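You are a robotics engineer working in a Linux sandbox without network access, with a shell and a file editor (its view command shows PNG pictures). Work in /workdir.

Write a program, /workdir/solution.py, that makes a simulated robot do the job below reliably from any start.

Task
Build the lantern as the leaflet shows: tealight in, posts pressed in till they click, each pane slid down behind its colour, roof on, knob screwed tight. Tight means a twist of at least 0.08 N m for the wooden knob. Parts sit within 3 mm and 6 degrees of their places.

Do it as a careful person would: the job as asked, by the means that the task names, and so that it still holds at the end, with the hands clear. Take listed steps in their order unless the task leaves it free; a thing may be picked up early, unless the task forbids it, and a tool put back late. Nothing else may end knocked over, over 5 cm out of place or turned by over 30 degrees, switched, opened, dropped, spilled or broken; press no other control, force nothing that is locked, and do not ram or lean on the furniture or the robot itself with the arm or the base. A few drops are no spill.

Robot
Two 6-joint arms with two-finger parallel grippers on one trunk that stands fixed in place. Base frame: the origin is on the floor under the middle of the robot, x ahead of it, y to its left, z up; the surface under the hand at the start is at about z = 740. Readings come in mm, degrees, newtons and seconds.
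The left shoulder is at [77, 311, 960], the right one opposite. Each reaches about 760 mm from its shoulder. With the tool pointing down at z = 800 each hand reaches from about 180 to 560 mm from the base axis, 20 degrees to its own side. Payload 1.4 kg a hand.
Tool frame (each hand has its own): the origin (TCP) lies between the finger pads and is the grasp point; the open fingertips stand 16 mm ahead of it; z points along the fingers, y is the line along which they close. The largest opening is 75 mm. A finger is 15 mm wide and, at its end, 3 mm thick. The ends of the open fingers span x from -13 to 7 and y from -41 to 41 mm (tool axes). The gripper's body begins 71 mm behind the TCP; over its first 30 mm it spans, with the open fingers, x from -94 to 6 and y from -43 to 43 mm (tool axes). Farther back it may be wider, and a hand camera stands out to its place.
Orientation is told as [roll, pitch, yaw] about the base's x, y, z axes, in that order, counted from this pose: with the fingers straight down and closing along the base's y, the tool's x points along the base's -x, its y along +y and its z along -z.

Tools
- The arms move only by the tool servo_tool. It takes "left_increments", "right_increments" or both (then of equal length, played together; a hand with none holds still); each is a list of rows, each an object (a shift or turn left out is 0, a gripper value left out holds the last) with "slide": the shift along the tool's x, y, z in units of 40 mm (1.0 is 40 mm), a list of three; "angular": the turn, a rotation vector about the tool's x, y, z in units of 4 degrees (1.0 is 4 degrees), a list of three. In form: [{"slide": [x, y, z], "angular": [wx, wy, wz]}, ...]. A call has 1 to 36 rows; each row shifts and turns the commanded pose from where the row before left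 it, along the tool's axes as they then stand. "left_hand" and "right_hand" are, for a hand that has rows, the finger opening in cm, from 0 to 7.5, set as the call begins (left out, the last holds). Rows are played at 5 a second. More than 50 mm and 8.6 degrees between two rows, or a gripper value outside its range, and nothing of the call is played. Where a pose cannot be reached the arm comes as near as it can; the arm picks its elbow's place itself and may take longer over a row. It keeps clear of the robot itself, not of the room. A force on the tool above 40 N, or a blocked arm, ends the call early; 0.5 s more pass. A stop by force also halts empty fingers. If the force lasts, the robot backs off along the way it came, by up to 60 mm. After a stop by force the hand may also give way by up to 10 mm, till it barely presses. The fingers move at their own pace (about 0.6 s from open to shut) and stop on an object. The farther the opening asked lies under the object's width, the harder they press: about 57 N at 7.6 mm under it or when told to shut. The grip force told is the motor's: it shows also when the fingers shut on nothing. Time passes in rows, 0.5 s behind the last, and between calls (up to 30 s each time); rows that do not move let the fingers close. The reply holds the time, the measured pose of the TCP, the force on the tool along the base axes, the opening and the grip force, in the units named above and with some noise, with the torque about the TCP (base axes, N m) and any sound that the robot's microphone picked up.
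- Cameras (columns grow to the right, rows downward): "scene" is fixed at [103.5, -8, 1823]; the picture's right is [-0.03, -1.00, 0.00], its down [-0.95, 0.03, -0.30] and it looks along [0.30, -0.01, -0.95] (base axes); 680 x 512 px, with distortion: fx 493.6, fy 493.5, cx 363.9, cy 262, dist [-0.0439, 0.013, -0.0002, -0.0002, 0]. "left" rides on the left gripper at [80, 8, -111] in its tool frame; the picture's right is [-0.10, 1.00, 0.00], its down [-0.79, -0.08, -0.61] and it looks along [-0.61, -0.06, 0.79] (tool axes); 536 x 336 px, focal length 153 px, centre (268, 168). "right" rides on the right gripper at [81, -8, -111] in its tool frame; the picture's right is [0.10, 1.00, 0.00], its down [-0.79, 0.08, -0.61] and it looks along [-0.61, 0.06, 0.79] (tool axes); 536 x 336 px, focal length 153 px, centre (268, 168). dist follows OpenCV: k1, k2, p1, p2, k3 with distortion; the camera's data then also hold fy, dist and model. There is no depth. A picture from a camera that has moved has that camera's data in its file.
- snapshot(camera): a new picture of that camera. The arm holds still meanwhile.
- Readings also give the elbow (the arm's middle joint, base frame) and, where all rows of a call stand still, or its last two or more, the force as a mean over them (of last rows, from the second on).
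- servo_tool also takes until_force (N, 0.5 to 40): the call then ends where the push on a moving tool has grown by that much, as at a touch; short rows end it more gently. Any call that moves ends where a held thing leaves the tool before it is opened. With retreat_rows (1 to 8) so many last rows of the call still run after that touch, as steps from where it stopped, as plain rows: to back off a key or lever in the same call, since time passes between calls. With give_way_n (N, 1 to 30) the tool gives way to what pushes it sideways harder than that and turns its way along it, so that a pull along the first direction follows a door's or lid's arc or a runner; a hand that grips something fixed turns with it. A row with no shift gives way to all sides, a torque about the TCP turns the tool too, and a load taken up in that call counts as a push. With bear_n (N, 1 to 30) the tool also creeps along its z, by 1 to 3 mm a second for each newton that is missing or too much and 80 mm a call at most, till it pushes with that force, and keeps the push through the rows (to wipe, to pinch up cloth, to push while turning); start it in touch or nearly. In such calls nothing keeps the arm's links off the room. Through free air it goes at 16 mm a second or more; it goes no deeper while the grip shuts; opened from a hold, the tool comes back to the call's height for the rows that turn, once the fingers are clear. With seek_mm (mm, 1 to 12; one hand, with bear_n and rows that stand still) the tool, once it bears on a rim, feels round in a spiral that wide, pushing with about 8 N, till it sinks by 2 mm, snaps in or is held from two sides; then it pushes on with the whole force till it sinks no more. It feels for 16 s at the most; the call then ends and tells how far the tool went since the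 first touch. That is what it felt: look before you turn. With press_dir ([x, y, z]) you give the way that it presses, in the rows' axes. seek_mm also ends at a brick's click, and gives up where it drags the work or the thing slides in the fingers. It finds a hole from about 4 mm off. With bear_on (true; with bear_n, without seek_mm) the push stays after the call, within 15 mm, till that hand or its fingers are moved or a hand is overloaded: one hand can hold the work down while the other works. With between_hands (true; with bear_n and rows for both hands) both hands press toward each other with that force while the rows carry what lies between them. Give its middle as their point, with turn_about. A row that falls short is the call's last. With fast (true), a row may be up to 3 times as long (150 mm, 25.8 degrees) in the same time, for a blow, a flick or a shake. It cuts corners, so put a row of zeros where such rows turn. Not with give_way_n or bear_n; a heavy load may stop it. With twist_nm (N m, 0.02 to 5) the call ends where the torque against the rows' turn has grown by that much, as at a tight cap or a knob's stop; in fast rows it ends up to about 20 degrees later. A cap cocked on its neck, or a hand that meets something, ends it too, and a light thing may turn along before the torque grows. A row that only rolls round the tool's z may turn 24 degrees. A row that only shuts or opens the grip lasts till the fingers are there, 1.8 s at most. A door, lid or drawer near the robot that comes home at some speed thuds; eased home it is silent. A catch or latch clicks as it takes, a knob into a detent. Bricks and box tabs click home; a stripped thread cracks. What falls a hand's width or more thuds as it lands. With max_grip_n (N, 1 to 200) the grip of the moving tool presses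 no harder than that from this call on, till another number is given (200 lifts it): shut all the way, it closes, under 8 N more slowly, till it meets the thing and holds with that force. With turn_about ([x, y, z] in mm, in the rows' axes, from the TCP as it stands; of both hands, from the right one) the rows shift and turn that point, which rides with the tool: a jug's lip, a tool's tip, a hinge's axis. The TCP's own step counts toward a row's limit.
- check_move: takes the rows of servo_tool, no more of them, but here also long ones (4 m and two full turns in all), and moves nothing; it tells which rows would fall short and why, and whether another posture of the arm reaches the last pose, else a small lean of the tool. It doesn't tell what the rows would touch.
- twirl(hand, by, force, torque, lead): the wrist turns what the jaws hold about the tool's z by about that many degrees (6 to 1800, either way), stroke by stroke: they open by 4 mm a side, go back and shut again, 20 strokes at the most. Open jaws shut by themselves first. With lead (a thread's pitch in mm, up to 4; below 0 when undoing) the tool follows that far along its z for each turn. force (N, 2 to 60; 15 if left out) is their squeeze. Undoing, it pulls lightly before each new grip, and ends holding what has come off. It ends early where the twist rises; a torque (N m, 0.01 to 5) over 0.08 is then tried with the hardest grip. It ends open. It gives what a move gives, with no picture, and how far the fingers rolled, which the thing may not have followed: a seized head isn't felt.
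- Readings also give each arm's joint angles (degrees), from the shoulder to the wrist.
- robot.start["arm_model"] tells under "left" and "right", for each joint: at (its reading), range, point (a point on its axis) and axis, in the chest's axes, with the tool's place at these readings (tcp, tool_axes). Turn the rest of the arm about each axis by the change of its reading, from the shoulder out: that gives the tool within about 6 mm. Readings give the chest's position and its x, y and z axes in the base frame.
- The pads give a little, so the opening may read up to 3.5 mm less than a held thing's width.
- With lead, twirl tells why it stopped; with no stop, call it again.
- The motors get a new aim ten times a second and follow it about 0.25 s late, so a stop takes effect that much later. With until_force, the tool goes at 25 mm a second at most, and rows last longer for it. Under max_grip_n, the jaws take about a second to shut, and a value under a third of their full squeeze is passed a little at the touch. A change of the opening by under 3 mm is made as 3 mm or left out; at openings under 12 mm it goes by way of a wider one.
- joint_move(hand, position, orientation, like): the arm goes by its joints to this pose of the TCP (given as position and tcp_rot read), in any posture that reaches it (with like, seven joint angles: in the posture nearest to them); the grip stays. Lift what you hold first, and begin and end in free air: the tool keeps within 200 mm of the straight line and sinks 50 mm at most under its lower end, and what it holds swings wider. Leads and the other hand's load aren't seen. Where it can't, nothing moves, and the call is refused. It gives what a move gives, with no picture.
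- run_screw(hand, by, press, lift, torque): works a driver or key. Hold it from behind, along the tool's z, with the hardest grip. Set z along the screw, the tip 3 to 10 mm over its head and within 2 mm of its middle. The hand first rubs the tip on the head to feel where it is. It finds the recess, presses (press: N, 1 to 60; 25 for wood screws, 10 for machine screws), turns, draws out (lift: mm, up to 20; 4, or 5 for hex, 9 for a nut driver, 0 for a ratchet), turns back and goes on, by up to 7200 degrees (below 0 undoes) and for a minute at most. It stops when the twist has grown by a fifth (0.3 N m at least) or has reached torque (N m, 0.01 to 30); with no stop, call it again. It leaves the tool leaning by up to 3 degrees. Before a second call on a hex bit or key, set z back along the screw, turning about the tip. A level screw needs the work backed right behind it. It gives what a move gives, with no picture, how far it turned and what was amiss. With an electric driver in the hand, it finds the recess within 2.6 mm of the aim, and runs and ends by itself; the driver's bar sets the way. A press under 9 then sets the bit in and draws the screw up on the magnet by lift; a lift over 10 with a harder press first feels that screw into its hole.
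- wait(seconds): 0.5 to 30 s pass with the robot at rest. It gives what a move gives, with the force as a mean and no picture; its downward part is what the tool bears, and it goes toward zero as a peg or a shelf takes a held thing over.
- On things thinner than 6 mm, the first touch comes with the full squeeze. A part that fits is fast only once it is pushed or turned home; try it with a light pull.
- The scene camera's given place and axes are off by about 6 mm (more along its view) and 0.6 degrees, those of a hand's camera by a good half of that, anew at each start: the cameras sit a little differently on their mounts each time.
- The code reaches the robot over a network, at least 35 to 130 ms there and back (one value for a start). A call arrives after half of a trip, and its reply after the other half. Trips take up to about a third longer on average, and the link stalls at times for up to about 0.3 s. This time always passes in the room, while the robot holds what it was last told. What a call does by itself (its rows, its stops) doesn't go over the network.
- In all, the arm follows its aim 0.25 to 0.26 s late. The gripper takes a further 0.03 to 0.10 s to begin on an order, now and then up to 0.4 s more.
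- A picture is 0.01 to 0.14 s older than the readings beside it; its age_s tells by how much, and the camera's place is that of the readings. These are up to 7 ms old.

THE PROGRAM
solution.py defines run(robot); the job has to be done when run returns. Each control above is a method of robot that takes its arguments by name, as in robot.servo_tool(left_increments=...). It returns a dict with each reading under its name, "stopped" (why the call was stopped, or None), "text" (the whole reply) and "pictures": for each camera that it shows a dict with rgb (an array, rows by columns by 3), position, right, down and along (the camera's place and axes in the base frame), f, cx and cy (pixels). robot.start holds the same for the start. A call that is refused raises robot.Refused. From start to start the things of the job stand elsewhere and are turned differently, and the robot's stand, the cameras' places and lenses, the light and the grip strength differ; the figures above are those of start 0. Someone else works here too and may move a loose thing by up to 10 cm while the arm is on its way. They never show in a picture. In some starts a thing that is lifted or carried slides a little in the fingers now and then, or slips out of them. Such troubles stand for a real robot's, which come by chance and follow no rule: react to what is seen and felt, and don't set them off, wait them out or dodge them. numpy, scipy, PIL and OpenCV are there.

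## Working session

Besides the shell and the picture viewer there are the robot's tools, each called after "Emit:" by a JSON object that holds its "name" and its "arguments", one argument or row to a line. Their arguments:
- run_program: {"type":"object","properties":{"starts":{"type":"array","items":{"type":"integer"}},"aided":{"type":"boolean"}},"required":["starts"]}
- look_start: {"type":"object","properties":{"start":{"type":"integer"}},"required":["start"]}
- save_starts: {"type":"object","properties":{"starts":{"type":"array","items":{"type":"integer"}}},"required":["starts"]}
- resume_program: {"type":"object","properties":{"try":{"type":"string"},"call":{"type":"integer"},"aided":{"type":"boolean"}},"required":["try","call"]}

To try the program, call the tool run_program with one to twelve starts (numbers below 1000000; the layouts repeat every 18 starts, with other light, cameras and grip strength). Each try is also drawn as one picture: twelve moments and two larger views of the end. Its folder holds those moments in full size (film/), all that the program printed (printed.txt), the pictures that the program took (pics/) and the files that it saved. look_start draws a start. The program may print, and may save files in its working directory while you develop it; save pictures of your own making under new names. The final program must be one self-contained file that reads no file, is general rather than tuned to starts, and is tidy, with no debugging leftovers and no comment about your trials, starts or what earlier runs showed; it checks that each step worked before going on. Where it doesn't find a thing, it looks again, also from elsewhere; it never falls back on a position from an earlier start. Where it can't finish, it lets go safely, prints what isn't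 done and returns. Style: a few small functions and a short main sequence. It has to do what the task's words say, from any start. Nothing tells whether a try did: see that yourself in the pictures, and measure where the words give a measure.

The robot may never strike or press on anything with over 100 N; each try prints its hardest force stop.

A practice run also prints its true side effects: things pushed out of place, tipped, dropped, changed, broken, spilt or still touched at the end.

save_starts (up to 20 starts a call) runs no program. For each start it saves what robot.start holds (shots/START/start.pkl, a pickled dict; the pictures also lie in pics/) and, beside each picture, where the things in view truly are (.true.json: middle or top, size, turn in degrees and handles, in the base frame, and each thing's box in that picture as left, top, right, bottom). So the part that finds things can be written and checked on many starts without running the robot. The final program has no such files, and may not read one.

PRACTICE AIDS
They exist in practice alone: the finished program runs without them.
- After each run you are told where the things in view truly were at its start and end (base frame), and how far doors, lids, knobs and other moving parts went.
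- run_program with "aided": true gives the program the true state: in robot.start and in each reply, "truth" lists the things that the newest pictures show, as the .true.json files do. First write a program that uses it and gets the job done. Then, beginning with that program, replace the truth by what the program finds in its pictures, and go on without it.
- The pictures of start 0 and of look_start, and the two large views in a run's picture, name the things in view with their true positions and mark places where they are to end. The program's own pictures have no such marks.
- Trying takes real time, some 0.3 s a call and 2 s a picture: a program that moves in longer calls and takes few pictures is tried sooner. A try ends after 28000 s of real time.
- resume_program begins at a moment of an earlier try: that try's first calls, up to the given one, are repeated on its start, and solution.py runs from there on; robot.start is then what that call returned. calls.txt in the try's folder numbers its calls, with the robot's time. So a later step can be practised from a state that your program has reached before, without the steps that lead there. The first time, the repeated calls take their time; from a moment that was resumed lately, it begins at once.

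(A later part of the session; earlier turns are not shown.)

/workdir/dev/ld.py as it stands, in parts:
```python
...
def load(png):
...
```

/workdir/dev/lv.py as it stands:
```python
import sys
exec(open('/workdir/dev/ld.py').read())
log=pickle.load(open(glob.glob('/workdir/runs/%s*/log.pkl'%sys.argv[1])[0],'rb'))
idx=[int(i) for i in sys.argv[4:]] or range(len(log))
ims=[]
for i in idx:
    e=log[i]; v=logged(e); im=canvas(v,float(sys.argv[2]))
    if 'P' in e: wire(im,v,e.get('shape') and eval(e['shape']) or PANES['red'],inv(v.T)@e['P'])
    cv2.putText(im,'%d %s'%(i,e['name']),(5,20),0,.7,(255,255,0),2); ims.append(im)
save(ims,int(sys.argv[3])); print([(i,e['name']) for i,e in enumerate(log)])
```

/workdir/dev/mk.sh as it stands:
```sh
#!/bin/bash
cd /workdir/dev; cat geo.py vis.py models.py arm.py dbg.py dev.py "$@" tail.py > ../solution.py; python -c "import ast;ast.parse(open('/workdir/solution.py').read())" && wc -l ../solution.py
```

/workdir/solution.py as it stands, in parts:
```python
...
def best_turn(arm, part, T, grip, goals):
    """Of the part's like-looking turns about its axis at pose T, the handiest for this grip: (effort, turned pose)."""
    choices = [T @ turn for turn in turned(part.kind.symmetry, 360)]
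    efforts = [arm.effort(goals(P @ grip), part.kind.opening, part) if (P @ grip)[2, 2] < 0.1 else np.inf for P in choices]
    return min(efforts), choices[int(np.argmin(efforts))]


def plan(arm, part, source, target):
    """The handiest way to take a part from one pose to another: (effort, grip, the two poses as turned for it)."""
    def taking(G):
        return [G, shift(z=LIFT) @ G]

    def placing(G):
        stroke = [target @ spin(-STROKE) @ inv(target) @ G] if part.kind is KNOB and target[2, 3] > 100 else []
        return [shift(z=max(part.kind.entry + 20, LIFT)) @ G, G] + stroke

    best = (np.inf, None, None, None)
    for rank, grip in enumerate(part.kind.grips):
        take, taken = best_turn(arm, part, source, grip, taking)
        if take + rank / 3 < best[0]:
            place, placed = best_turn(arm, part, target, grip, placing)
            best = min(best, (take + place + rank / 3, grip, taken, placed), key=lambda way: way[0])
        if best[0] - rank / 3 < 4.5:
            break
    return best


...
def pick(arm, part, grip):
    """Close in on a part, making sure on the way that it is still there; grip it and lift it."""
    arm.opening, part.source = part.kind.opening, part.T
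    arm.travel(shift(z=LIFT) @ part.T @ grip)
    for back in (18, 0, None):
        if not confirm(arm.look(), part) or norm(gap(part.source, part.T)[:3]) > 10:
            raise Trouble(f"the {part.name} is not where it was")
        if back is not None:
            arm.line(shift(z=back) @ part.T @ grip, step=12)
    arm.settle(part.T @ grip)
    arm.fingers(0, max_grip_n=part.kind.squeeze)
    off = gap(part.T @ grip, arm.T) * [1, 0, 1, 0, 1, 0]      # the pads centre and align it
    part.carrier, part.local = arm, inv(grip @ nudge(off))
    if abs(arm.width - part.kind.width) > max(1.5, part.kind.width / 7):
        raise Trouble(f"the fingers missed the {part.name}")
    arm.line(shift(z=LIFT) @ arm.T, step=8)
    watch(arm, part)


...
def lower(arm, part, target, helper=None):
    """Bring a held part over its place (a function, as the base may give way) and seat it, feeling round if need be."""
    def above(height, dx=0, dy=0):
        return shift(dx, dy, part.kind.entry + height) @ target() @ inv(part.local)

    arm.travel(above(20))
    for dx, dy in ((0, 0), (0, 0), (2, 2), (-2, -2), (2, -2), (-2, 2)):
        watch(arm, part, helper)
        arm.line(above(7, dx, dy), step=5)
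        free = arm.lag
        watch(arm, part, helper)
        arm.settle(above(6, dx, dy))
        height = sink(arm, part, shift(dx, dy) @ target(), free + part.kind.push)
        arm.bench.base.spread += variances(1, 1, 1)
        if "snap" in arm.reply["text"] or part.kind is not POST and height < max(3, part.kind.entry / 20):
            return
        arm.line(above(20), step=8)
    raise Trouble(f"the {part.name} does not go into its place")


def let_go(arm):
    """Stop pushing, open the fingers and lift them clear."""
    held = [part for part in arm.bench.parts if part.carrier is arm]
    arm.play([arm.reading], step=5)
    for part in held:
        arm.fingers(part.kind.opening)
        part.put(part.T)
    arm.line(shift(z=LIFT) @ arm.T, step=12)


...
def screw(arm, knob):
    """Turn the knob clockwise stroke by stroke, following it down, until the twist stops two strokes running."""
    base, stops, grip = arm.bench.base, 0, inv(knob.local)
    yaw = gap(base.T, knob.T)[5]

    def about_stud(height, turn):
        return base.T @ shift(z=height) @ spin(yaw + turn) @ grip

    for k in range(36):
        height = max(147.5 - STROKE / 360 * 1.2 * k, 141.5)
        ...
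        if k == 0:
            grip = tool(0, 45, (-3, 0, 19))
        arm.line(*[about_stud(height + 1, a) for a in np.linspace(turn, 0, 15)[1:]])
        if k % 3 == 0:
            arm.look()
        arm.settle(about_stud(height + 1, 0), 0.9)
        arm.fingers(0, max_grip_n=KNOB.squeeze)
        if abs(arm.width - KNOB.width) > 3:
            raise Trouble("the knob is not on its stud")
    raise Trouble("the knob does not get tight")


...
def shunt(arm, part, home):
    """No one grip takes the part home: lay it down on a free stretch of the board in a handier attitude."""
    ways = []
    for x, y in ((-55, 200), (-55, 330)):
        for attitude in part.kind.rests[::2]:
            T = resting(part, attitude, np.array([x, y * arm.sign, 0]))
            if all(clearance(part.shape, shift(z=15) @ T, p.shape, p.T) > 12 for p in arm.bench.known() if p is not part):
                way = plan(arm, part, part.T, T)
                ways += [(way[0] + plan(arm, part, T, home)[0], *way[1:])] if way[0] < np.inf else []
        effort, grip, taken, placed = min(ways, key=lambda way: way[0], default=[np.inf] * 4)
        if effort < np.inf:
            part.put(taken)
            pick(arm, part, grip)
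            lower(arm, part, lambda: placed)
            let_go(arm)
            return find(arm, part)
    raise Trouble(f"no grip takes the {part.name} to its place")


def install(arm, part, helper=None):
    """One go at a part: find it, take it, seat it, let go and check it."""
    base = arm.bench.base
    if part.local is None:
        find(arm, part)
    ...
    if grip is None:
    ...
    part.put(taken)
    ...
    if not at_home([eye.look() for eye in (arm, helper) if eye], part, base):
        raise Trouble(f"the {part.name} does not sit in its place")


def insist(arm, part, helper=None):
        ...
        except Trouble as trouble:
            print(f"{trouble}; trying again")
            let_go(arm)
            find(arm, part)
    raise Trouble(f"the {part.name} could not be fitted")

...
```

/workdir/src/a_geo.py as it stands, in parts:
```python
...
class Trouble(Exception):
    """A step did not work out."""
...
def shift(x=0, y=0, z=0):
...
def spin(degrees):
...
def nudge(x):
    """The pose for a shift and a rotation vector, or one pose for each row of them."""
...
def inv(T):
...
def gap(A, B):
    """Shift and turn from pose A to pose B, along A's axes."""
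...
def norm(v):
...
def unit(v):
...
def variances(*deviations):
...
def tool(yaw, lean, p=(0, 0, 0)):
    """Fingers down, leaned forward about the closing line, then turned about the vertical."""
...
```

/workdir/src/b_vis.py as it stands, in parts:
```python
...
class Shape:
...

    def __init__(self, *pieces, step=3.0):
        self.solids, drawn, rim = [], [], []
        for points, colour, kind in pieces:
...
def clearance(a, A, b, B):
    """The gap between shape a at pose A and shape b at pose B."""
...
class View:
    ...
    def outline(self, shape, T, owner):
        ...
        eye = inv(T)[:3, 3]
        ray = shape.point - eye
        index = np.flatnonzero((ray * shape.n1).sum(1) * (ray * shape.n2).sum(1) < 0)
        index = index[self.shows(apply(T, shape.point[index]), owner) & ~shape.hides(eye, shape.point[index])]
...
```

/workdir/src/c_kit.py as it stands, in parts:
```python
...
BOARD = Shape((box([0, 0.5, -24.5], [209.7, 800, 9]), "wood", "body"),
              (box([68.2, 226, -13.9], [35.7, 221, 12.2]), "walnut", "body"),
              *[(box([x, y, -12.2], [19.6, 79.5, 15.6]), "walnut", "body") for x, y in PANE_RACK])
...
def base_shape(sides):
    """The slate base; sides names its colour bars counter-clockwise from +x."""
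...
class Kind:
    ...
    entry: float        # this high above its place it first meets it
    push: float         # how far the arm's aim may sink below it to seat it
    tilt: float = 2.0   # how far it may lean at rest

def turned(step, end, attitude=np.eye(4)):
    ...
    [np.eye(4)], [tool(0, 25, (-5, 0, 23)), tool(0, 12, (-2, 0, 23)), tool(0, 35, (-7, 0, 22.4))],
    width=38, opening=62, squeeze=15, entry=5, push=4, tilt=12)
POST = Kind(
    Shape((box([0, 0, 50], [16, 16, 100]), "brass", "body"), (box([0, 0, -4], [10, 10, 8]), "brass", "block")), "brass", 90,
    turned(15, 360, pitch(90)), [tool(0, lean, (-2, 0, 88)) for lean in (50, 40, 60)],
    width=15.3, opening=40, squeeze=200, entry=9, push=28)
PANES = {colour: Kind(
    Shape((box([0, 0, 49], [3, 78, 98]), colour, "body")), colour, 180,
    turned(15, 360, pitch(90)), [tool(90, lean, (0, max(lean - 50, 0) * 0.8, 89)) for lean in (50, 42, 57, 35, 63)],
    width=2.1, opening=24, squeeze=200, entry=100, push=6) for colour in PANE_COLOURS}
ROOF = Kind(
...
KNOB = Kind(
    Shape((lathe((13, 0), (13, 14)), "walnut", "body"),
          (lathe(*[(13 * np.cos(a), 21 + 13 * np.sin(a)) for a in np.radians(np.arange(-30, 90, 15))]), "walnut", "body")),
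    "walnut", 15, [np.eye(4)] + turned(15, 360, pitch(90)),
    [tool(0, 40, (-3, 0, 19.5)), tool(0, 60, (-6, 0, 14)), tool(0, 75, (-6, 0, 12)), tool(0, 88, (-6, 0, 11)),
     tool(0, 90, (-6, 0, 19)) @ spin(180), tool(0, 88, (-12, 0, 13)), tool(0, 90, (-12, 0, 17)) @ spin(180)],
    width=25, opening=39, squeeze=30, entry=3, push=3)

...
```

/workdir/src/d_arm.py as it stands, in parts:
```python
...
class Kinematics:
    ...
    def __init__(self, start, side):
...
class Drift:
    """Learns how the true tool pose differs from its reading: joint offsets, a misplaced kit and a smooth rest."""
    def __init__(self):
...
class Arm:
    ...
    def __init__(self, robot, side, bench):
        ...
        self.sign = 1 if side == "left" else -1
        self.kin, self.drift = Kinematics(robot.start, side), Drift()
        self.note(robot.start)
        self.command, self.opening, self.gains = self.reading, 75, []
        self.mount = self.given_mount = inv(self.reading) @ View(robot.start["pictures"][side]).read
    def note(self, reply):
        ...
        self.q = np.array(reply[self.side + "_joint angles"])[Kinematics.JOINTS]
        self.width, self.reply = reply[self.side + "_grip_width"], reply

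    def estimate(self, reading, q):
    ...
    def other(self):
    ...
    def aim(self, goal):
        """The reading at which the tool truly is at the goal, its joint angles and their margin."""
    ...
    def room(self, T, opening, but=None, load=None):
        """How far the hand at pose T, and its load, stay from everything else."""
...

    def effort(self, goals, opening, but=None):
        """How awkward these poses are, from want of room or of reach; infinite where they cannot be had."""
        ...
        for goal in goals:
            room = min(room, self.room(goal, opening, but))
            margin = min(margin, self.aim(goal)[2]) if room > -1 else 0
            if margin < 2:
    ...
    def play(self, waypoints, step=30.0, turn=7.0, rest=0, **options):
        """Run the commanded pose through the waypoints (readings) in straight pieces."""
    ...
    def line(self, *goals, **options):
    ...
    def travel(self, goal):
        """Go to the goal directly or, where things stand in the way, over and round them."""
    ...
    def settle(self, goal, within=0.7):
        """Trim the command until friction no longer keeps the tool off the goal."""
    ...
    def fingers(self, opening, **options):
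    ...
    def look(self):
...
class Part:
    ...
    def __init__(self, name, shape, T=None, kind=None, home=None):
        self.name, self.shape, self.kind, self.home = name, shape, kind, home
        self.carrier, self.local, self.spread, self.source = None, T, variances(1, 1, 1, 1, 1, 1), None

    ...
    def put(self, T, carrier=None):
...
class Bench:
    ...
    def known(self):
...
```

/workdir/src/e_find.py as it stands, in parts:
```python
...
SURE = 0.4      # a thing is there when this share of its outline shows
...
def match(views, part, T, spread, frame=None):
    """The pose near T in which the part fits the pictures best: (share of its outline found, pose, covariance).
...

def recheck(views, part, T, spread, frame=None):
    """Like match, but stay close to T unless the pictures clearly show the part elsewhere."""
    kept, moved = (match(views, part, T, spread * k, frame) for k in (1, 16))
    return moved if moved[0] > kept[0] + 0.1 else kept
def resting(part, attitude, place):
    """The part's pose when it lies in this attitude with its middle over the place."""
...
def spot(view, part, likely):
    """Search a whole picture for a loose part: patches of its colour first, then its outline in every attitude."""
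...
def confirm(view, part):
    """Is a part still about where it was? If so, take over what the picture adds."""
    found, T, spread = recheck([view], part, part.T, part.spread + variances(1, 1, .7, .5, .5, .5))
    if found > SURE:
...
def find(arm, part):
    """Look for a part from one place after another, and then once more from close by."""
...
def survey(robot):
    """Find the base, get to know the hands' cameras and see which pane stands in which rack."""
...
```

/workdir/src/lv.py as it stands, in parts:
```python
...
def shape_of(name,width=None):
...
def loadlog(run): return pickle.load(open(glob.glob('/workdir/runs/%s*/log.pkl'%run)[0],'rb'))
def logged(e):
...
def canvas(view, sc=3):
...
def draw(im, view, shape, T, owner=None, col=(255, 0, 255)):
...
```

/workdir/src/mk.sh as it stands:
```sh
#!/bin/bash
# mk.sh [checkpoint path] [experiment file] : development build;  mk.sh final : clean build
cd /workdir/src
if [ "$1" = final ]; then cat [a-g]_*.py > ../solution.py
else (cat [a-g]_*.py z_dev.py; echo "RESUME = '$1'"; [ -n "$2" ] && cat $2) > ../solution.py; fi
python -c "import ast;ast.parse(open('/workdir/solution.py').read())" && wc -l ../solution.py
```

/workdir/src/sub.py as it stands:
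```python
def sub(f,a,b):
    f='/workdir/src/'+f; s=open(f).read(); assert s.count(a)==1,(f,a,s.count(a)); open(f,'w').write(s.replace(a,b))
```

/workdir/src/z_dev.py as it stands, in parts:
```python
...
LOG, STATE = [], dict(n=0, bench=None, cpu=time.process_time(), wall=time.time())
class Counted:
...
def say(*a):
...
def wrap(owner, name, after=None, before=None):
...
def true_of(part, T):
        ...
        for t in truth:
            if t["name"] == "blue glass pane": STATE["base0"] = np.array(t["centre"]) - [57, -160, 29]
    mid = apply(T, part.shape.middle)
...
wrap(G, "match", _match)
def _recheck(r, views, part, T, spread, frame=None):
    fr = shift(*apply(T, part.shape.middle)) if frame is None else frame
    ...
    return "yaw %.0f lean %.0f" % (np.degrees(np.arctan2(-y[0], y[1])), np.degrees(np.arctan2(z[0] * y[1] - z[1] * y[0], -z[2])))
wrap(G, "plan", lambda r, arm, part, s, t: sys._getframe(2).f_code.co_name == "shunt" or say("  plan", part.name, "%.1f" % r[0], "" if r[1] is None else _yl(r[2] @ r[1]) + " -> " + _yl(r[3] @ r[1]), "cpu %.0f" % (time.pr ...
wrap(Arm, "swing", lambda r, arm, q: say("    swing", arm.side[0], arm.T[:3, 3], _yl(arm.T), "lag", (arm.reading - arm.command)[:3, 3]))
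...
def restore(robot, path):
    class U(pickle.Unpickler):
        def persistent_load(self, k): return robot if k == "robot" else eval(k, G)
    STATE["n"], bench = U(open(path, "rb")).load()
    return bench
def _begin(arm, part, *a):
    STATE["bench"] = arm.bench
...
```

```bash
cd /workdir/src; cp -r /workdir/src /workdir/tmp/src_020; cat > f_job.py <<'E'
# ------------------------------------------------------------------ handling

LIFT = 36           # the fingers come and go straight up, by this much
TOUCH = 5.5         # the arm's lag when a part rests on something with a few newtons
PRESS = 30          # and at the hardest push on a post
STROKE = 100        # degrees that the knob is turned between two grips
IN_PADS = np.array([1, 0, 1, 0, 1, 0])      # flat pads leave a part free to slide in x and z and to swivel about y


def taking(G):
    return [G, shift(z=LIFT) @ G]


def placing(part, target):
    """The tool's poses that it takes to put the part at the target, as a function of the last one."""
    strokes = [target @ spin(-STROKE) @ inv(target)] if part.kind is KNOB and target[2, 3] > 100 else []
    return lambda G: [move @ G for move in [shift(z=max(part.kind.entry + 20, LIFT)), np.eye(4)] + strokes]


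def best_turn(arm, part, T, grip, goals):
    """Of the part's like-looking turns about its axis at pose T, the handiest for this grip: (effort, turned pose)."""
    choices = [T @ turn for turn in turned(part.kind.symmetry, 360)]
    efforts = [arm.effort(goals(P @ grip), part.kind.opening, part) if (P @ grip)[2, 2] < 0.1 else np.inf for P in choices]
    return min(efforts), choices[int(np.argmin(efforts))]


def plan(arm, part, source, target):
    """The handiest way to take a part from one pose to another: (effort, grip, the two poses as turned for it)."""
    best = (np.inf, None, None, None)
    for rank, grip in enumerate(part.kind.grips):
        take, taken = best_turn(arm, part, source, grip, taking)
        if take + rank / 3 < best[0]:
            place, placed = best_turn(arm, part, target, grip, placing(part, target))
            best = min(best, (take + place + rank / 3, grip, taken, placed), key=lambda way: way[0])
        if best[0] - rank / 3 < 4.5:
            break
    return best


def observe(arm, from_front=False):
    """Hold this hand clear of the lantern, where its camera sees the other hand's work from another side."""
    yaw, x, y = (-78, -215, 80) if from_front else (-65, -70, 170)
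    goal, arm.opening = tool(yaw * arm.sign, 56, (x, y * arm.sign, 200)), 0
    if norm(gap(arm.T, goal)) > 20:
        arm.travel(goal)


def check_hold(arm, part):
    if abs(arm.width - part.kind.width) > max(1.5, part.kind.width / 7):
        part.put(part.T)
        raise Trouble(f"the {part.name} is not in the fingers")


def watch(arm, part):
    """See how a part sits in the fingers now; over the lantern, with both cameras."""
    views = [eye.look() for eye in ([arm, arm.other] if norm(part.T[:2, 3]) < 100 else [arm])]
    check_hold(arm, part)
    T = arm.T @ nudge(gap(np.eye(4), part.local @ part.grip) * IN_PADS) @ inv(part.grip)
    found, T, _ = recheck(views, part, T, variances(1, .3, 1, .3, 1, .3), variances(6, .3, 6, .3, 12, .3), arm.T)
    if found > SURE:
        part.put(T, arm)


def pick(arm, part, grip):
    """Close in on a part, making sure on the way that it is still there; grip it and lift it."""
    arm.opening, part.source, part.grip = part.kind.opening, part.T, grip
    arm.travel(shift(z=LIFT) @ part.T @ grip)
    for back in (18, 0, None):
        if not confirm(arm.look(), part) or norm(gap(part.source, part.T)[:3]) > 10:
            raise Trouble(f"the {part.name} is not where it was")
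        if back is not None:
            arm.line(shift(z=back) @ part.T @ grip, step=12)
    arm.settle(part.T @ grip)
    arm.fingers(0, max_grip_n=part.kind.squeeze)
    part.carrier, part.local = arm, inv(grip @ nudge(gap(part.T @ grip, arm.T) * IN_PADS))
    check_hold(arm, part)
    arm.line(shift(z=LIFT) @ arm.T, step=8)
    watch(arm, part)


def sink(arm, part, target, limit):
    """Lower a held part straight on to the target until it clicks or the arm lags by the limit; tell how high it stays."""
    for _ in range(40):
        error = gap(arm.T, target @ inv(part.local))
        x, y, z = arm.T[:3, :3] @ error[:3]
        if arm.clicked or arm.lag > limit or z > 8:
            break
        step = min(-z - 4, 25) if 8 < -z < part.kind.entry - 8 else 3.5
        sideways, most = (arm.command - arm.reading)[:2, 3], 6 + max(arm.lag, 0) / 2
        x, y = np.clip(sideways + 0.7 * np.array([x, y]), -most, most) - sideways
        arm.play([shift(x, y, -step) @ arm.command @ nudge(error * [0, 0, 0, .7, .7, .7])], step=max(step / 4, 1.8))
    return -z


def lower(arm, part, place):
    """Set a held part lightly into its place (a function, as the base may give way), feeling round for it if need be."""
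    def above(height):
        return shift(z=part.kind.entry + height) @ offset @ place() @ inv(part.local)

    offset, arm.clicked = np.eye(4), False
    arm.travel(above(20))
    watch(arm, part)
    for k in range(8):
        offset = spin(137.5 * k) @ shift(1.2 * k ** 0.5) @ spin(-137.5 * k)
        if arm.effort([above(7), above(-part.kind.entry)], arm.width, part, slack=3) == np.inf:
            raise Trouble(f"the {part.name} sits askew in the fingers")
        arm.line(above(7), step=6)
        free = arm.lag
        watch(arm, part)
        arm.settle(above(6))
        height = sink(arm, part, offset @ place(), TOUCH + free / 2)
        arm.bench.base.spread += variances(1, 1, 1)
        if height < min(part.kind.entry / 2, 4.5):
            return offset @ place()
    arm.line(above(20), step=8)
    raise Trouble(f"the {part.name} does not go into its place")


def let_go(arm):
    """Stop pushing, open the fingers and lift them clear."""
    held = [part for part in arm.bench.parts if part.carrier is arm]
    arm.play([arm.reading], step=5)
    for part in held:
        arm.fingers(part.kind.opening)
        part.put(part.T)
    arm.line(shift(z=LIFT) @ arm.T, step=12)


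def free_places(arm, part):
    """The poses in which the part could lie on a free stretch of the board, spot by spot."""
    others = [p for p in arm.bench.known() if p is not part]
    for x, y in ((-55, 200), (-55, 330), (-30, 120)):
        poses = [resting(part, attitude, np.array([x, y * arm.sign, 0])) for attitude in part.kind.rests[::2]]
        yield [T for T in poses if all(clearance(part.shape, shift(z=15) @ T, p.shape, p.T) > 12 for p in others)]


def put_back(arm, part):
    """Get rid of a held part without dropping it: where it came from, or else on the board."""
    arm.line(shift(z=max(0, min(part.kind.entry + 10, 120 - part.T[2, 3]))) @ arm.T, step=8)
    for T in [part.source] + sum(free_places(arm, part), []):
        effort, placed = best_turn(arm, part, T, inv(part.local), placing(part, T))
        if effort < np.inf:
            lower(arm, part, lambda: placed)
            break
    let_go(arm)


def shunt(arm, part):
    """No one grip takes the part home: lay it down on the board in a handier attitude."""
    home = arm.bench.base.T @ part.home
    for poses in free_places(arm, part):
        ways = [way for T in poses if (way := plan(arm, part, part.T, T))[0] < np.inf]
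        efforts = [way[0] + plan(arm, part, way[3], home)[0] for way in ways]
        if min(efforts, default=np.inf) < np.inf:
            _, grip, taken, placed = ways[np.argmin(efforts)]
            part.put(taken)
            pick(arm, part, grip)
            lower(arm, part, lambda: placed)
            let_go(arm)
            return find(arm, part)
    raise Trouble(f"no grip takes the {part.name} to its place")


def screw(arm, knob):
    """Turn the knob clockwise stroke by stroke, following it down, until the twist stops two strokes running."""
    base, stops, grip = arm.bench.base, 0, inv(knob.local)
    yaw = gap(base.T, knob.T)[5]

    def about_stud(height, turn):
        return base.T @ shift(z=height) @ spin(yaw + turn) @ grip

    for k in range(36):
        height = max(147.5 - STROKE / 360 * 1.2 * k, 141.5)
        arm.line(*[about_stud(height - 2.5, -a) for a in np.linspace(0, STROKE, 15)[1:]], twist_nm=0.15)
        stops = stops + 1 if arm.reply["stopped"] else 0
        knob.put(base.T @ shift(z=height), base)
        arm.play([arm.reading]) if stops else None
        arm.fingers(40)
        base.spread += variances(.5, .5, .5)
        if stops >= 2 or k % 3 == 0:
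            arm.look()
        if stops >= 2:
            return
        turn = gap(about_stud(0, 0) @ inv(grip), arm.T @ inv(grip))[5]
        if k == 0:
            grip = tool(0, 45, (-3, 0, 19))
        arm.line(*[about_stud(height + 1, a) for a in np.linspace(turn, 0, 15)[1:]])
        if k % 3 == 0:
            arm.look()
        arm.settle(about_stud(height + 1, 0), 0.9)
        arm.fingers(0, max_grip_n=KNOB.squeeze)
        if abs(arm.width - KNOB.width) > 3:
            raise Trouble("the knob is not on its stud")
    raise Trouble("the knob does not get tight")


def at_home(arm, part):
    """Do both cameras show the part in its place?"""
    views, base, spread = [arm.look(), arm.other.look()], arm.bench.base, variances(.8, .8, .8, 1, 1, 1)
    found, T, _ = recheck(views, part, base.T @ part.home, spread, 16 * spread)
    off = gap(base.T @ part.home @ shift(*part.shape.middle), T @ shift(*part.shape.middle))
    done = found > SURE and norm(off[:3]) < 3 and norm(off[3:]) < 6
    part.put(base.T @ part.home if done else T, base if done else None)
    return done


def install(arm, part):
    """One go at a part: take it, seat it, let go and check it."""
    base = arm.bench.base
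    _, grip, taken, placed = plan(arm, part, part.T, base.T @ part.home)
    if grip is None:
        return shunt(arm, part)
    part.put(taken)
    home = inv(base.T) @ placed @ shift(z=7 * (part.kind is KNOB))
    observe(arm.other, from_front=abs((placed @ grip)[0, 1]) > 0.9 and part.kind is not KNOB)
    pick(arm, part, grip)
    target = lower(arm, part, lambda: base.T @ home)
    if part.kind is POST:
        sink(arm, part, target, PRESS)
        if not arm.clicked:
            raise Trouble("the post does not click")
    if part.kind is KNOB:
        screw(arm, part)
    let_go(arm)
    if not at_home(arm, part):
        raise Trouble(f"the {part.name} does not sit in its place")


def insist(arm, part):
    """Keep at a part until it is in its place."""
    observe(arm.other)
    lost = part.local is None
    for _ in range(6):
        try:
            if part.carrier is arm:
                put_back(arm, part)
            if lost:
                find(arm, part)
            install(arm, part)
            if part.carrier is arm.bench.base:
                return
            lost = False
        except Trouble as trouble:
            print(f"{trouble}; trying again")
            lost = True
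            if part.carrier is not arm:
                let_go(arm)
    raise Trouble(f"the {part.name} could not be fitted")


def run(robot):
    bench = survey(robot)
    left, right = bench.left, bench.right
    tealight, *others, roof, knob = bench.parts
    posts, panes = others[:4], others[4:]
    for arm, parts in ((right, [tealight]), (left, posts), (right, panes), (left, [roof, knob])):
        parts = [part for part in parts if part.carrier is not bench.base]
        while parts:
            if parts[0] in panes:
                observe(left)
                parts.sort(key=lambda pane: plan(right, pane, pane.T, bench.base.T @ pane.home)[0])
            insist(arm, parts.pop(0))
    observe(left)
E
python - <<'E'
exec(open('/workdir/src/sub.py').read())
sub('b_vis.py','''    def __init__(self, *pieces, step=3.0):
        self.solids, drawn, rim = [], [], []''','''    def __init__(self, *pieces, step=3.0, glassy=False):
        self.solids, drawn, rim = [], [], []
        self.glare = 0.12 if glassy else 0      # glass that is seen more flatly than this only mirrors the room''')
sub('b_vis.py','''        ray = shape.point - eye
        index = np.flatnonzero((ray * shape.n1).sum(1) * (ray * shape.n2).sum(1) < 0)''','''        ray = unit(shape.point - eye)
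        index = np.flatnonzero(((ray * shape.n1).sum(1) + shape.glare) * ((ray * shape.n2).sum(1) + shape.glare) < 0)''')
sub('c_kit.py','''[3, 78, 98]), colour, "body")), colour, 180,''','''[3, 78, 98]), colour, "body"), glassy=True), colour, 180,''')
sub('c_kit.py','''    push: float         # how far the arm's aim may sink below it to seat it\n''','')
for a in (', push=4',', push=28',', push=3'): sub('c_kit.py',a,'')
s=open('c_kit.py').read().replace(', push=6',''); open('c_kit.py','w').write(s)
sub('d_arm.py','''        self.width, self.reply = reply[self.side + "_grip_width"], reply''','''        self.width, self.reply = reply[self.side + "_grip_width"], reply
        self.clicked |= "snap" in reply.get("text", "")''')
sub('d_arm.py','''Kinematics(robot.start, side), Drift()
''','''Kinematics(robot.start, side), Drift()
        self.clicked = False
''')
sub('d_arm.py','''    def effort(self, goals, opening, but=None):''','''    def effort(self, goals, opening, but=None, slack=0):''')
sub('d_arm.py','''            room = min(room, self.room(goal, opening, but))
            margin = min(margin, self.aim(goal)[2]) if room > -1 else 0''','''            room = min(room, self.room(goal, opening, but) + slack)
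            margin = min(margin, self.aim(goal)[2] + slack) if room > -1 else 0''')
sub('d_arm.py','''        self.carrier, self.local, self.spread, self.source = None, T, variances(1, 1, 1, 1, 1, 1), None''','''        self.carrier, self.local, self.spread = None, T, variances(1, 1, 1, 1, 1, 1)
        self.source = self.grip = None      # where and how it was last taken''')
sub('e_find.py','''def recheck(views, part, T, spread, frame=None):
    """Like match, but stay close to T unless the pictures clearly show the part elsewhere."""
    kept, moved = (match(views, part, T, spread * k, frame) for k in (1, 16))''','''def recheck(views, part, T, narrow, wide, frame=None):
    """Like match, but stay close to T unless the pictures clearly show the part elsewhere."""
    kept, moved = (match(views, part, T, spread, frame) for spread in (narrow, wide))''')
sub('e_find.py','''    found, T, spread = recheck([view], part, part.T, part.spread + variances(1, 1, .7, .5, .5, .5))''','''    spread = part.spread + variances(1, 1, .7, .5, .5, .5)
    found, T, spread = recheck([view], part, part.T, spread, 16 * spread)''')
sub('z_dev.py','def _recheck(r, views, part, T, spread, frame=None):','def _recheck(r, views, part, T, spread, wide, frame=None):')
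sub('z_dev.py','''    STATE["n"], bench = U(open(path, "rb")).load()
''','''    STATE["n"], bench = U(open(path, "rb")).load()
    bench.left.clicked = bench.right.clicked = False
''')
sub('z_dev.py','''wrap(G, "plan", lambda r, arm, part, s, t: sys._getframe(2).f_code.co_name == "shunt" or''','''wrap(Arm, "shortfall", lambda r, arm, stops: r > 0 and say("    swing shortfall %.1f" % r, len(stops)))
wrap(G, "plan", lambda r, arm, part, s, t: sys._getframe(2).f_code.co_name != "install" or''')
sub('z_dev.py','''            if t["name"] == "blue glass pane": STATE["base0"] = np.array(t["centre"]) - [57, -160, 29]''','''            if t["name"] == "lantern board": STATE["base0"] = np.array([*t["centre"][:2], 769.])
            if t["name"] == "blue glass pane" and "base0" not in STATE and t["centre"][2] < 800: STATE["base0"] = np.array(t["centre"]) - [57, -160, 29]''')
E
./mk.sh /workdir/runs/020_start2/cp_200.pkl
```

```text
1237 ../solution.py
```

Emit:
{"name": "resume_program", "arguments": {
  "try": "020_start2",
  "call": 200,
  "aided": true
}}

```text
start 2: the program ran to its end; ended at 220 s after 5 calls; force stops 0; side effects: none; picture: runs/022_start2/film.png
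truly, at the start (base frame, mm): beeswax tealight middle [510.0, -380.0, 756.0], turned -113.0 degrees; red glass pane middle [442.0, -265.0, 798.0], turned -90.0 degrees; blue glass pane middle [542.0, -150.0, 798.0], turned -90.0 degrees; yellow glass pane middle [442.0, -155.0, 798.0], turned -90.0 degrees; green glass pane middle [542.0, -260.0, 798.0], turned -90.0 degrees; lantern roof middle [434.0, 234.0, 777.0], turned -61.0 degrees; grooved lantern post middle [553.0, 325.0, 807.0], turned -90.0 degrees; grooved lantern post middle [553.0, 265.0, 807.0], turned -90.0 degrees; grooved lantern post middle [553.0, 205.0, 807.0], turned -90.0 degrees; grooved lantern post middle [553.0, 145.0, 807.0], turned -90.0 degrees; wooden knob middle [505.0, 380.0, 766.0], turned -90.0 degrees; purple moon cloth middle [418.0, 605.0, 763.0], its own corners [[350.0, 643.0, 740.0], [337.0, 532.0, 741.0], [557.0, 514.0, 740.0], [476.0, 714.0, 740.0]], 38% lying open; slate lantern base middle [485.0, 10.0, 759.0], turned -90.0 degrees; lantern board middle [485.0, 10.0, 752.0], turned -90.0 degrees
truly, at the end (base frame, mm): beeswax tealight middle [485.0, 10.0, 771.0], turned -74.0 degrees; red glass pane middle [443.0, -265.0, 798.0], turned -90.0 degrees; blue glass pane middle [543.0, -150.0, 798.0], turned -90.0 degrees; yellow glass pane middle [443.0, -155.0, 798.0], turned -90.0 degrees; green glass pane middle [543.0, -260.0, 798.0], turned -90.0 degrees; lantern roof middle [434.0, 234.0, 777.0], turned -61.0 degrees; grooved lantern post middle [442.0, 53.0, 814.0], turned -90.0 degrees; grooved lantern post middle [442.0, -35.0, 814.0], turned -90.0 degrees; grooved lantern post middle [530.0, 54.0, 814.0], turned -90.0 degrees; grooved lantern post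 middle [530.0, -34.0, 814.0], turned -90.0 degrees; wooden knob middle [505.0, 380.0, 766.0], turned -90.0 degrees; slate lantern base middle [486.0, 10.0, 759.0], turned -90.0 degrees; lantern board middle [485.0, 10.0, 752.0], turned -90.0 degrees; lantern leaflet middle [724.0, 57.0, 873.0], turned -92.0 degrees
view = self.locate(self.snapshot())
  File "solution.py", line 1149, in g
    r = f(*a, **k)
  File "solution.py", line 643, in locate
    x, spread, view.found = fit(terms, prior, x)
                            ~~~^^^^^^^^^^^^^^^^^
  File "solution.py", line 251, in fit
    index, normal, weight = view.outline(shape, T, owner)
                            ~~~~~~~~~~~~^^^^^^^^^^^^^^^^^
  File "solution.py", line 213, in outline
    index = np.flatnonzero(((ray * shape.n1).sum(1) + shape.glare) * ((ray * shape.n2).sum(1) + shape.glare) < 0)
                                                      ^^^^^^^^^^^
AttributeError: 'Shape' object has no attribute 'glare'

[205 220s] END cpu 1 wall 452
```

```bash
cd /workdir/src; python - <<'E'
exec(open('/workdir/src/sub.py').read())
sub('z_dev.py','''    bench.left.clicked = bench.right.clicked = False
''','''    bench.left.clicked = bench.right.clicked = False
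    bench.board.shape, bench.base.shape = BOARD, base_shape(["yellow", "green", "red", "blue"])
''')
E
./mk.sh /workdir/runs/020_start2/cp_200.pkl
```

```text
1238 ../solution.py
```

Emit:
{"name": "resume_program", "arguments": {
  "try": "020_start2",
  "call": 200,
  "aided": true
}}

```text
start 2: the program ran to its end; ended at 348 s after 99 calls; force stops 0; side effects: none; picture: runs/023_start2/film.png
truly, at the start (base frame, mm): beeswax tealight middle [510.0, -380.0, 756.0], turned -113.0 degrees; red glass pane middle [442.0, -265.0, 798.0], turned -90.0 degrees; blue glass pane middle [542.0, -150.0, 798.0], turned -90.0 degrees; yellow glass pane middle [442.0, -155.0, 798.0], turned -90.0 degrees; green glass pane middle [542.0, -260.0, 798.0], turned -90.0 degrees; lantern roof middle [434.0, 234.0, 777.0], turned -61.0 degrees; grooved lantern post middle [553.0, 325.0, 807.0], turned -90.0 degrees; grooved lantern post middle [553.0, 265.0, 807.0], turned -90.0 degrees; grooved lantern post middle [553.0, 205.0, 807.0], turned -90.0 degrees; grooved lantern post middle [553.0, 145.0, 807.0], turned -90.0 degrees; wooden knob middle [505.0, 380.0, 766.0], turned -90.0 degrees; purple moon cloth middle [418.0, 605.0, 763.0], its own corners [[350.0, 643.0, 740.0], [337.0, 532.0, 741.0], [557.0, 514.0, 740.0], [476.0, 714.0, 740.0]], 38% lying open; slate lantern base middle [485.0, 10.0, 759.0], turned -90.0 degrees; lantern board middle [485.0, 10.0, 752.0], turned -90.0 degrees
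truly, at the end (base frame, mm): beeswax tealight middle [485.0, 10.0, 771.0], turned -74.0 degrees; red glass pane middle [441.0, 10.0, 818.0], turned -90.0 degrees; blue glass pane middle [543.0, -150.0, 798.0], turned -90.0 degrees; yellow glass pane middle [443.0, -155.0, 798.0], turned -90.0 degrees; green glass pane middle [543.0, -260.0, 798.0], turned -90.0 degrees; lantern roof middle [434.0, 234.0, 777.0], turned -61.0 degrees; grooved lantern post middle [442.0, 53.0, 814.0], turned -90.0 degrees; grooved lantern post middle [442.0, -35.0, 814.0], turned -90.0 degrees; grooved lantern post middle [530.0, 54.0, 814.0], turned -90.0 degrees; grooved lantern post middle [530.0, -34.0, 814.0], turned -90.0 degrees; wooden knob middle [505.0, 380.0, 766.0], turned -90.0 degrees; slate lantern base middle [486.0, 10.0, 759.0], turned -90.0 degrees; lantern board middle [485.0, 10.0, 752.0], turned -90.0 degrees; lantern leaflet middle [724.0, 57.0, 873.0], turned -92.0 degrees
0.2  0.3 -0.1  0.1 -0. ] base [0.1 0.3 0.3]
[297 346s]      confirm blue pane [26] 0.30 (0.30 0.29) moved [ 0.7  0.1 -0.1  0.  -0.2  0.1] | est [  58.4 -159.8   28.6] true [  58. -160.   29.] tilt 3
the blue pane is not where it was; trying again
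Traceback (most recent call last):
  File "solution.py", line 1231, in run
    _run(robot)
    ~~~~^^^^^^^
  File "solution.py", line 1117, in run
    insist(arm, parts.pop(0))
    ~~~~~~^^^^^^^^^^^^^^^^^^^
  File "solution.py", line 1149, in g
    r = f(*a, **k)
  File "solution.py", line 1103, in insist
    raise Trouble(f"the {part.name} could not be fitted")
<run_path>.Trouble: the blue pane could not be fitted

[299 348s] END cpu 16 wall 261
```

```bash
cd /workdir/runs; grep -v -E "swing [lr]|look " 023_start2/printed.txt | cut -c1-190 | head -230
```

```text
[201 212s] ===== red pane 7
[201 212s]   plan red pane 2.2 yaw 90 lean 50 -> yaw 90 lean 50 cpu 0
[202 214s]     swing shortfall 6.0 2
[202 214s]     swing shortfall 6.1 3
[205 220s]      confirm red pane [0] 0.47 (0.47 0.47) moved [ 0.2  0.1  0.1 -0.2  0.9  0.5] | est [ -43.1 -274.9   29. ] true [ -42. -275.   29.] tilt 3
[207 221s]      confirm red pane [1] 0.41 (0.41 0.40) moved [ 0.1 -0.  -0.   0.1 -0.  -0. ] | est [ -42.9 -275.    29. ] true [ -42. -275.   29.] tilt 3
[209 222s]      confirm red pane [2] 0.49 (0.49 0.48) moved [-0.1 -0.  -0.1  0.1  0.  -0. ] | est [ -43.1 -275.    28.9] true [ -42. -275.   29.] tilt 3
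[212 225s]     settled [ 0.6 -0.5 -0.1] [-0.1 -0.  -0. ] lag [ 0.3 -0.2  0.6]
[213 227s]     fingers r 0 -> 2.1 56.9
[215 228s]      watch red pane [3] 0.45 (0.45 0.45) moved [ 0.5  0.2  0.1 -0.  -0.1  0.2] | est [ -44.8 -273.4   62. ] true [ -44. -275.   62.] tilt 3
[215 228s]     swing shortfall 15.1 2
[215 228s]     swing shortfall 5.0 3
[215 228s]     swing shortfall 15.1 3
[215 228s]     swing shortfall 5.0 4
[215 228s]     swing shortfall 11.6 3
[215 228s]     swing shortfall 11.2 3
[215 228s]     swing shortfall 11.6 4
[215 228s]     swing shortfall 4.2 3
[215 228s]     swing shortfall 21.5 3
[220 235s]      watch red pane [4, 5] 0.68 (0.68 0.68) moved [ 0.2  0.1 -1.1 -0.   0.4  0.1] | est [-48.   -2.1 168.9] true [-48.  -2. 169.] tilt 1
[223 236s]      watch red pane [6, 7] 0.70 (0.70 0.69) moved [ 0.7  0.1 -0.3 -0.   0.1  0.1] | est [-47.   -1.1 156.2] true [-47.  -1. 156.] tilt 1
[224 237s]     settled [ 0.1 -0.1 -0.4] [-0.1  0.3  0.3] lag [-2.1 -0.6 -1. ]
[225 238s]       sink [  1.5   0.5 102.5] [ 0.1 -0.2  0. ] lag [-1.  -0.2 -0.5] limit 5.2 F [-0.5  0.6  2.2]
[226 239s]       sink [ 0.9  0.4 98.6] [ 0.1 -0.2  0. ] lag [-0.7  0.  -0.9] limit 5.2 F [1.1 0.4 2.3]
[227 240s]       sink [ 1.2 -1.  95.4] [-0.  -0.1 -0. ] lag [ 0.1 -1.  -0.7] limit 5.2 F [ 1.5 -0.8  1.3]
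[228 242s]       sink [ 0.7 -0.  92.2] [ 0.1 -0.2  0. ] lag [ 0.1 -0.8 -0.4] limit 5.2 F [-0.7 -0.3  0.8]
[229 242s]       sink [-0.3  1.  88.6] [ 0.1 -0.2  0. ] lag [-0.7  0.2 -0.4] limit 5.2 F [3.8 0.6 1.8]
[230 244s]       sink [ 0.4  0.3 64.4] [ 0.1 -0.2  0. ] lag [-0.6  0.3  0.3] limit 5.2 F [1.6 0.1 1.3]
[231 246s]       sink [ 1.4 -0.8 39.3] [0.3 0.3 0. ] lag [ 1.1 -0.8  0. ] limit 5.2 F [-5.4 -3.  -0.8]
[232 247s]       sink [ 0.5  0.1 16.1] [ 0.4 -0.   0.2] lag [ 0.9 -0.9  1.8] limit 5.2 F [0.8 0.9 1.4]
[233 249s]       sink [0.1 0.5 3.6] [0.2 0.3 0.3] lag [ 1.2 -0.3  1.3] limit 5.2 F [ 0.4 -0.2  0.4]
[234 250s]       sink [-0.1  1.3 -0.1] [ 0.2 -0.1 -0.3] lag [0.8 0.6 1.3] limit 5.2 F [ 5.3 -0.2  4.4]
[235 251s]       sink [ 0.1  1.1 -0.9] [ 0.3 -0.1 -0.2] lag [0.9 1.  3.9] limit 5.2 F [-3.8 -3.6  5.8]
[236 252s]       sink [ 0.4  1.  -1.8] [ 0.5  0.1 -0.2] lag [1.4 1.  6.5] limit 5.2 F [-5.1 -3.1  9.5]
[238 254s]     fingers r 24 -> 24.1 0.1
[241 256s]      at_home red pane [8, 9] 0.68 (0.68 0.74) moved [ 0.4 -0.   0.9 -0.3 -0.9 -0.3] | est [-43.4   0.   49.9] true [-44.   0.  49.] tilt 0
[242 258s] ===== blue pane 8
[242 258s]   plan blue pane 2.4 yaw 90 lean 42 -> yaw 0 lean 42 cpu 3
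[242 258s]     swing shortfall 12.9 2
[242 258s]     swing shortfall 12.7 3
[242 258s]     swing shortfall 13.2 3
[242 258s]     swing shortfall 13.2 4
[245 261s]      confirm blue pane [10] 0.46 (0.46 0.45) moved [0.6 0.3 0.3 0.1 0.8 0. ] | est [  57.5 -159.7   29.3] true [  58. -160.   29.] tilt 3
[247 262s]      confirm blue pane [11] 0.37 (0.37 0.38) moved [-1.6 -0.3  0.1  0.2 -0.7 -0.2] | est [  55.9 -160.    29.4] true [  58. -160.   29.] tilt 3
the blue pane is not where it was; trying again
[251 269s]    spot blue pane 12 True [  55.4 -160.1  -20.1   -0.2    2.6    0.1] [90.8 90.9 69.2 69.2 61.8 61.8 58.6 58.6]
[253 272s]    spot blue pane 13 True [  55.4 -159.9  -20.1    0.     2.7    0.3] [87.6 31.5 31.5 32.3 32.3 25.7 25.7]
[253 272s]   plan blue pane 2.4 yaw 90 lean 42 -> yaw 0 lean 42 cpu 5
[253 272s]     swing shortfall 10.1 2
[253 272s]     swing shortfall 7.5 3
[253 272s]     swing shortfall 10.1 3
[253 272s]     swing shortfall 7.5 4
[253 272s]     swing shortfall 0.1 3
[253 272s]     swing shortfall 0.8 3
[257 279s]      confirm blue pane [14] 0.29 (0.29 0.30) moved [ 0.7  0.1 -0.1  0.  -0.6 -0.2] | est [  58.4 -159.8   28.8] true [  58. -160.   29.] tilt 3
the blue pane is not where it was; trying again
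[261 286s]    spot blue pane 15 True [  55.1 -159.8  -20.3   -0.1    2.9    0.3] [88.9 88.9 58.7 58.7 57.4 57.4 57.5 57.5]
[263 288s]    spot blue pane 16 True [  55.4 -159.9  -20.1   -0.1    2.7   -0.1] [88.1 34.  34.  31.9 31.9 25.6 25.6]
[263 288s]   plan blue pane 2.4 yaw 90 lean 42 -> yaw 0 lean 42 cpu 8
[263 288s]     swing shortfall 12.0 2
[263 288s]     swing shortfall 9.3 3
[263 288s]     swing shortfall 12.0 3
[263 288s]     swing shortfall 9.3 4
[263 288s]     swing shortfall 0.0 3
[263 288s]     swing shortfall 2.3 3
[267 296s]      confirm blue pane [17] 0.33 (0.33 0.27) moved [ 0.   0.1  0.1 -0.   0.1  0.1] | est [  57.8 -159.7   28.9] true [  58. -160.   29.] tilt 3
the blue pane is not where it was; trying again
[271 302s]    spot blue pane 18 True [  55.  -160.   -20.3   -0.2    2.9    0.1] [89.  89.  57.6 57.6 58.6 58.6 58.1 58.1]
[273 305s]    spot blue pane 19 True [  55.7 -160.1  -20.    -0.1    2.6   -0.4] [89.5 30.8 30.8 30.7 30.7 28.4 28.4]
[273 305s]   plan blue pane 2.3 yaw 90 lean 42 -> yaw 0 lean 42 cpu 10
[273 305s]     swing shortfall 11.7 2
[273 305s]     swing shortfall 9.3 3
[273 305s]     swing shortfall 11.7 3
[273 305s]     swing shortfall 9.3 4
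[273 305s]     swing shortfall 0.0 3
[273 305s]     swing shortfall 1.4 3
[277 313s]      confirm blue pane [20] 0.25 (0.25 0.23) moved [-0.1  0.1  0.2  0.   0.1  0.4] | est [  57.8 -159.9   29.1] true [  58. -160.   29.] tilt 3
the blue pane is not where it was; trying again
[281 319s]    spot blue pane 21 True [  55.2 -160.1  -20.2   -0.2    2.6    0.1] [91.1 91.1 61.3 61.3 62.7 62.7 58.3 58.3]
[283 322s]    spot blue pane 22 True [  55.8 -160.   -20.2   -0.1    2.6   -0. ] [90.1 40.6 40.6 42.7 42.7 30.5 30.5]
[283 322s]   plan blue pane 2.4 yaw 90 lean 42 -> yaw 0 lean 42 cpu 13
[283 322s]     swing shortfall 12.3 2
[283 322s]     swing shortfall 9.7 3
[283 322s]     swing shortfall 12.3 3
[283 322s]     swing shortfall 9.7 4
[283 322s]     swing shortfall 0.1 3
[283 322s]     swing shortfall 2.5 3
[287 329s]      confirm blue pane [23] 0.36 (0.36 0.36) moved [ 0.1  0.1  0.2  0.   0.2 -0.1] | est [  58.1 -159.8   29. ] true [  58. -160.   29.] tilt 3
the blue pane is not where it was; trying again
[291 336s]    spot blue pane 24 True [  55.3 -159.9  -20.3   -0.1    2.7    0.6] [89.2 89.2 59.6 59.6 55.2 55.2 59.4 59.4]
[293 338s]    spot blue pane 25 True [  55.3 -159.9  -20.2   -0.1    2.8   -0.2] [90.7 32.3 32.3 31.4 31.4 33.1 33.1]
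[293 338s]   plan blue pane 2.4 yaw 90 lean 42 -> yaw 0 lean 42 cpu 15
[293 338s]     swing shortfall 11.8 2
[293 338s]     swing shortfall 9.5 3
[293 338s]     swing shortfall 11.8 3
[293 338s]     swing shortfall 9.5 4
[293 338s]     swing shortfall 0.1 3
[293 338s]     swing shortfall 1.5 3
[297 346s]      confirm blue pane [26] 0.30 (0.30 0.29) moved [ 0.7  0.1 -0.1  0.  -0.2  0.1] | est [  58.4 -159.8   28.6] true [  58. -160.   29.] tilt 3
the blue pane is not where it was; trying again
Traceback (most recent call last):
  File "solution.py", line 1231, in run
    _run(robot)
    ~~~~^^^^^^^
  File "solution.py", line 1117, in run
    insist(arm, parts.pop(0))
    ~~~~~~^^^^^^^^^^^^^^^^^^^
  File "solution.py", line 1149, in g
    r = f(*a, **k)
  File "solution.py", line 1103, in insist
    raise Trouble(f"the {part.name} could not be fitted")
<run_path>.Trouble: the blue pane could not be fitted

[299 348s] END cpu 16 wall 261 
                                                                                                                                                                                              
```

```bash
cd /workdir; cat > tmp/z.py <<'E'
import sys; sys.argv=['x']
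exec(open('/workdir/src/lv.py').read())
log=loadlog('023_start2'); ims=[]
for i in (1,10,11,20):
    e=log[i]; m=e['marks'][0]
    for T in (None,m['T']):
        v=logged(e); v.blockers=[b for b in v.blockers if b[0]!=m['name']]
        im=canvas(v,5)
        if T is not None: draw(im,v,shape_of(m['name']),inv(v.T)@T,None,(0,255,255))
        im=im[:190*5,(270-22)*5:(270+22)*5]
        ims.append(im)
cv2.imwrite('/workdir/tmp/a.png',np.hstack(ims)[...,::-1])
E
python tmp/z.py
```

```text
(no output)
```

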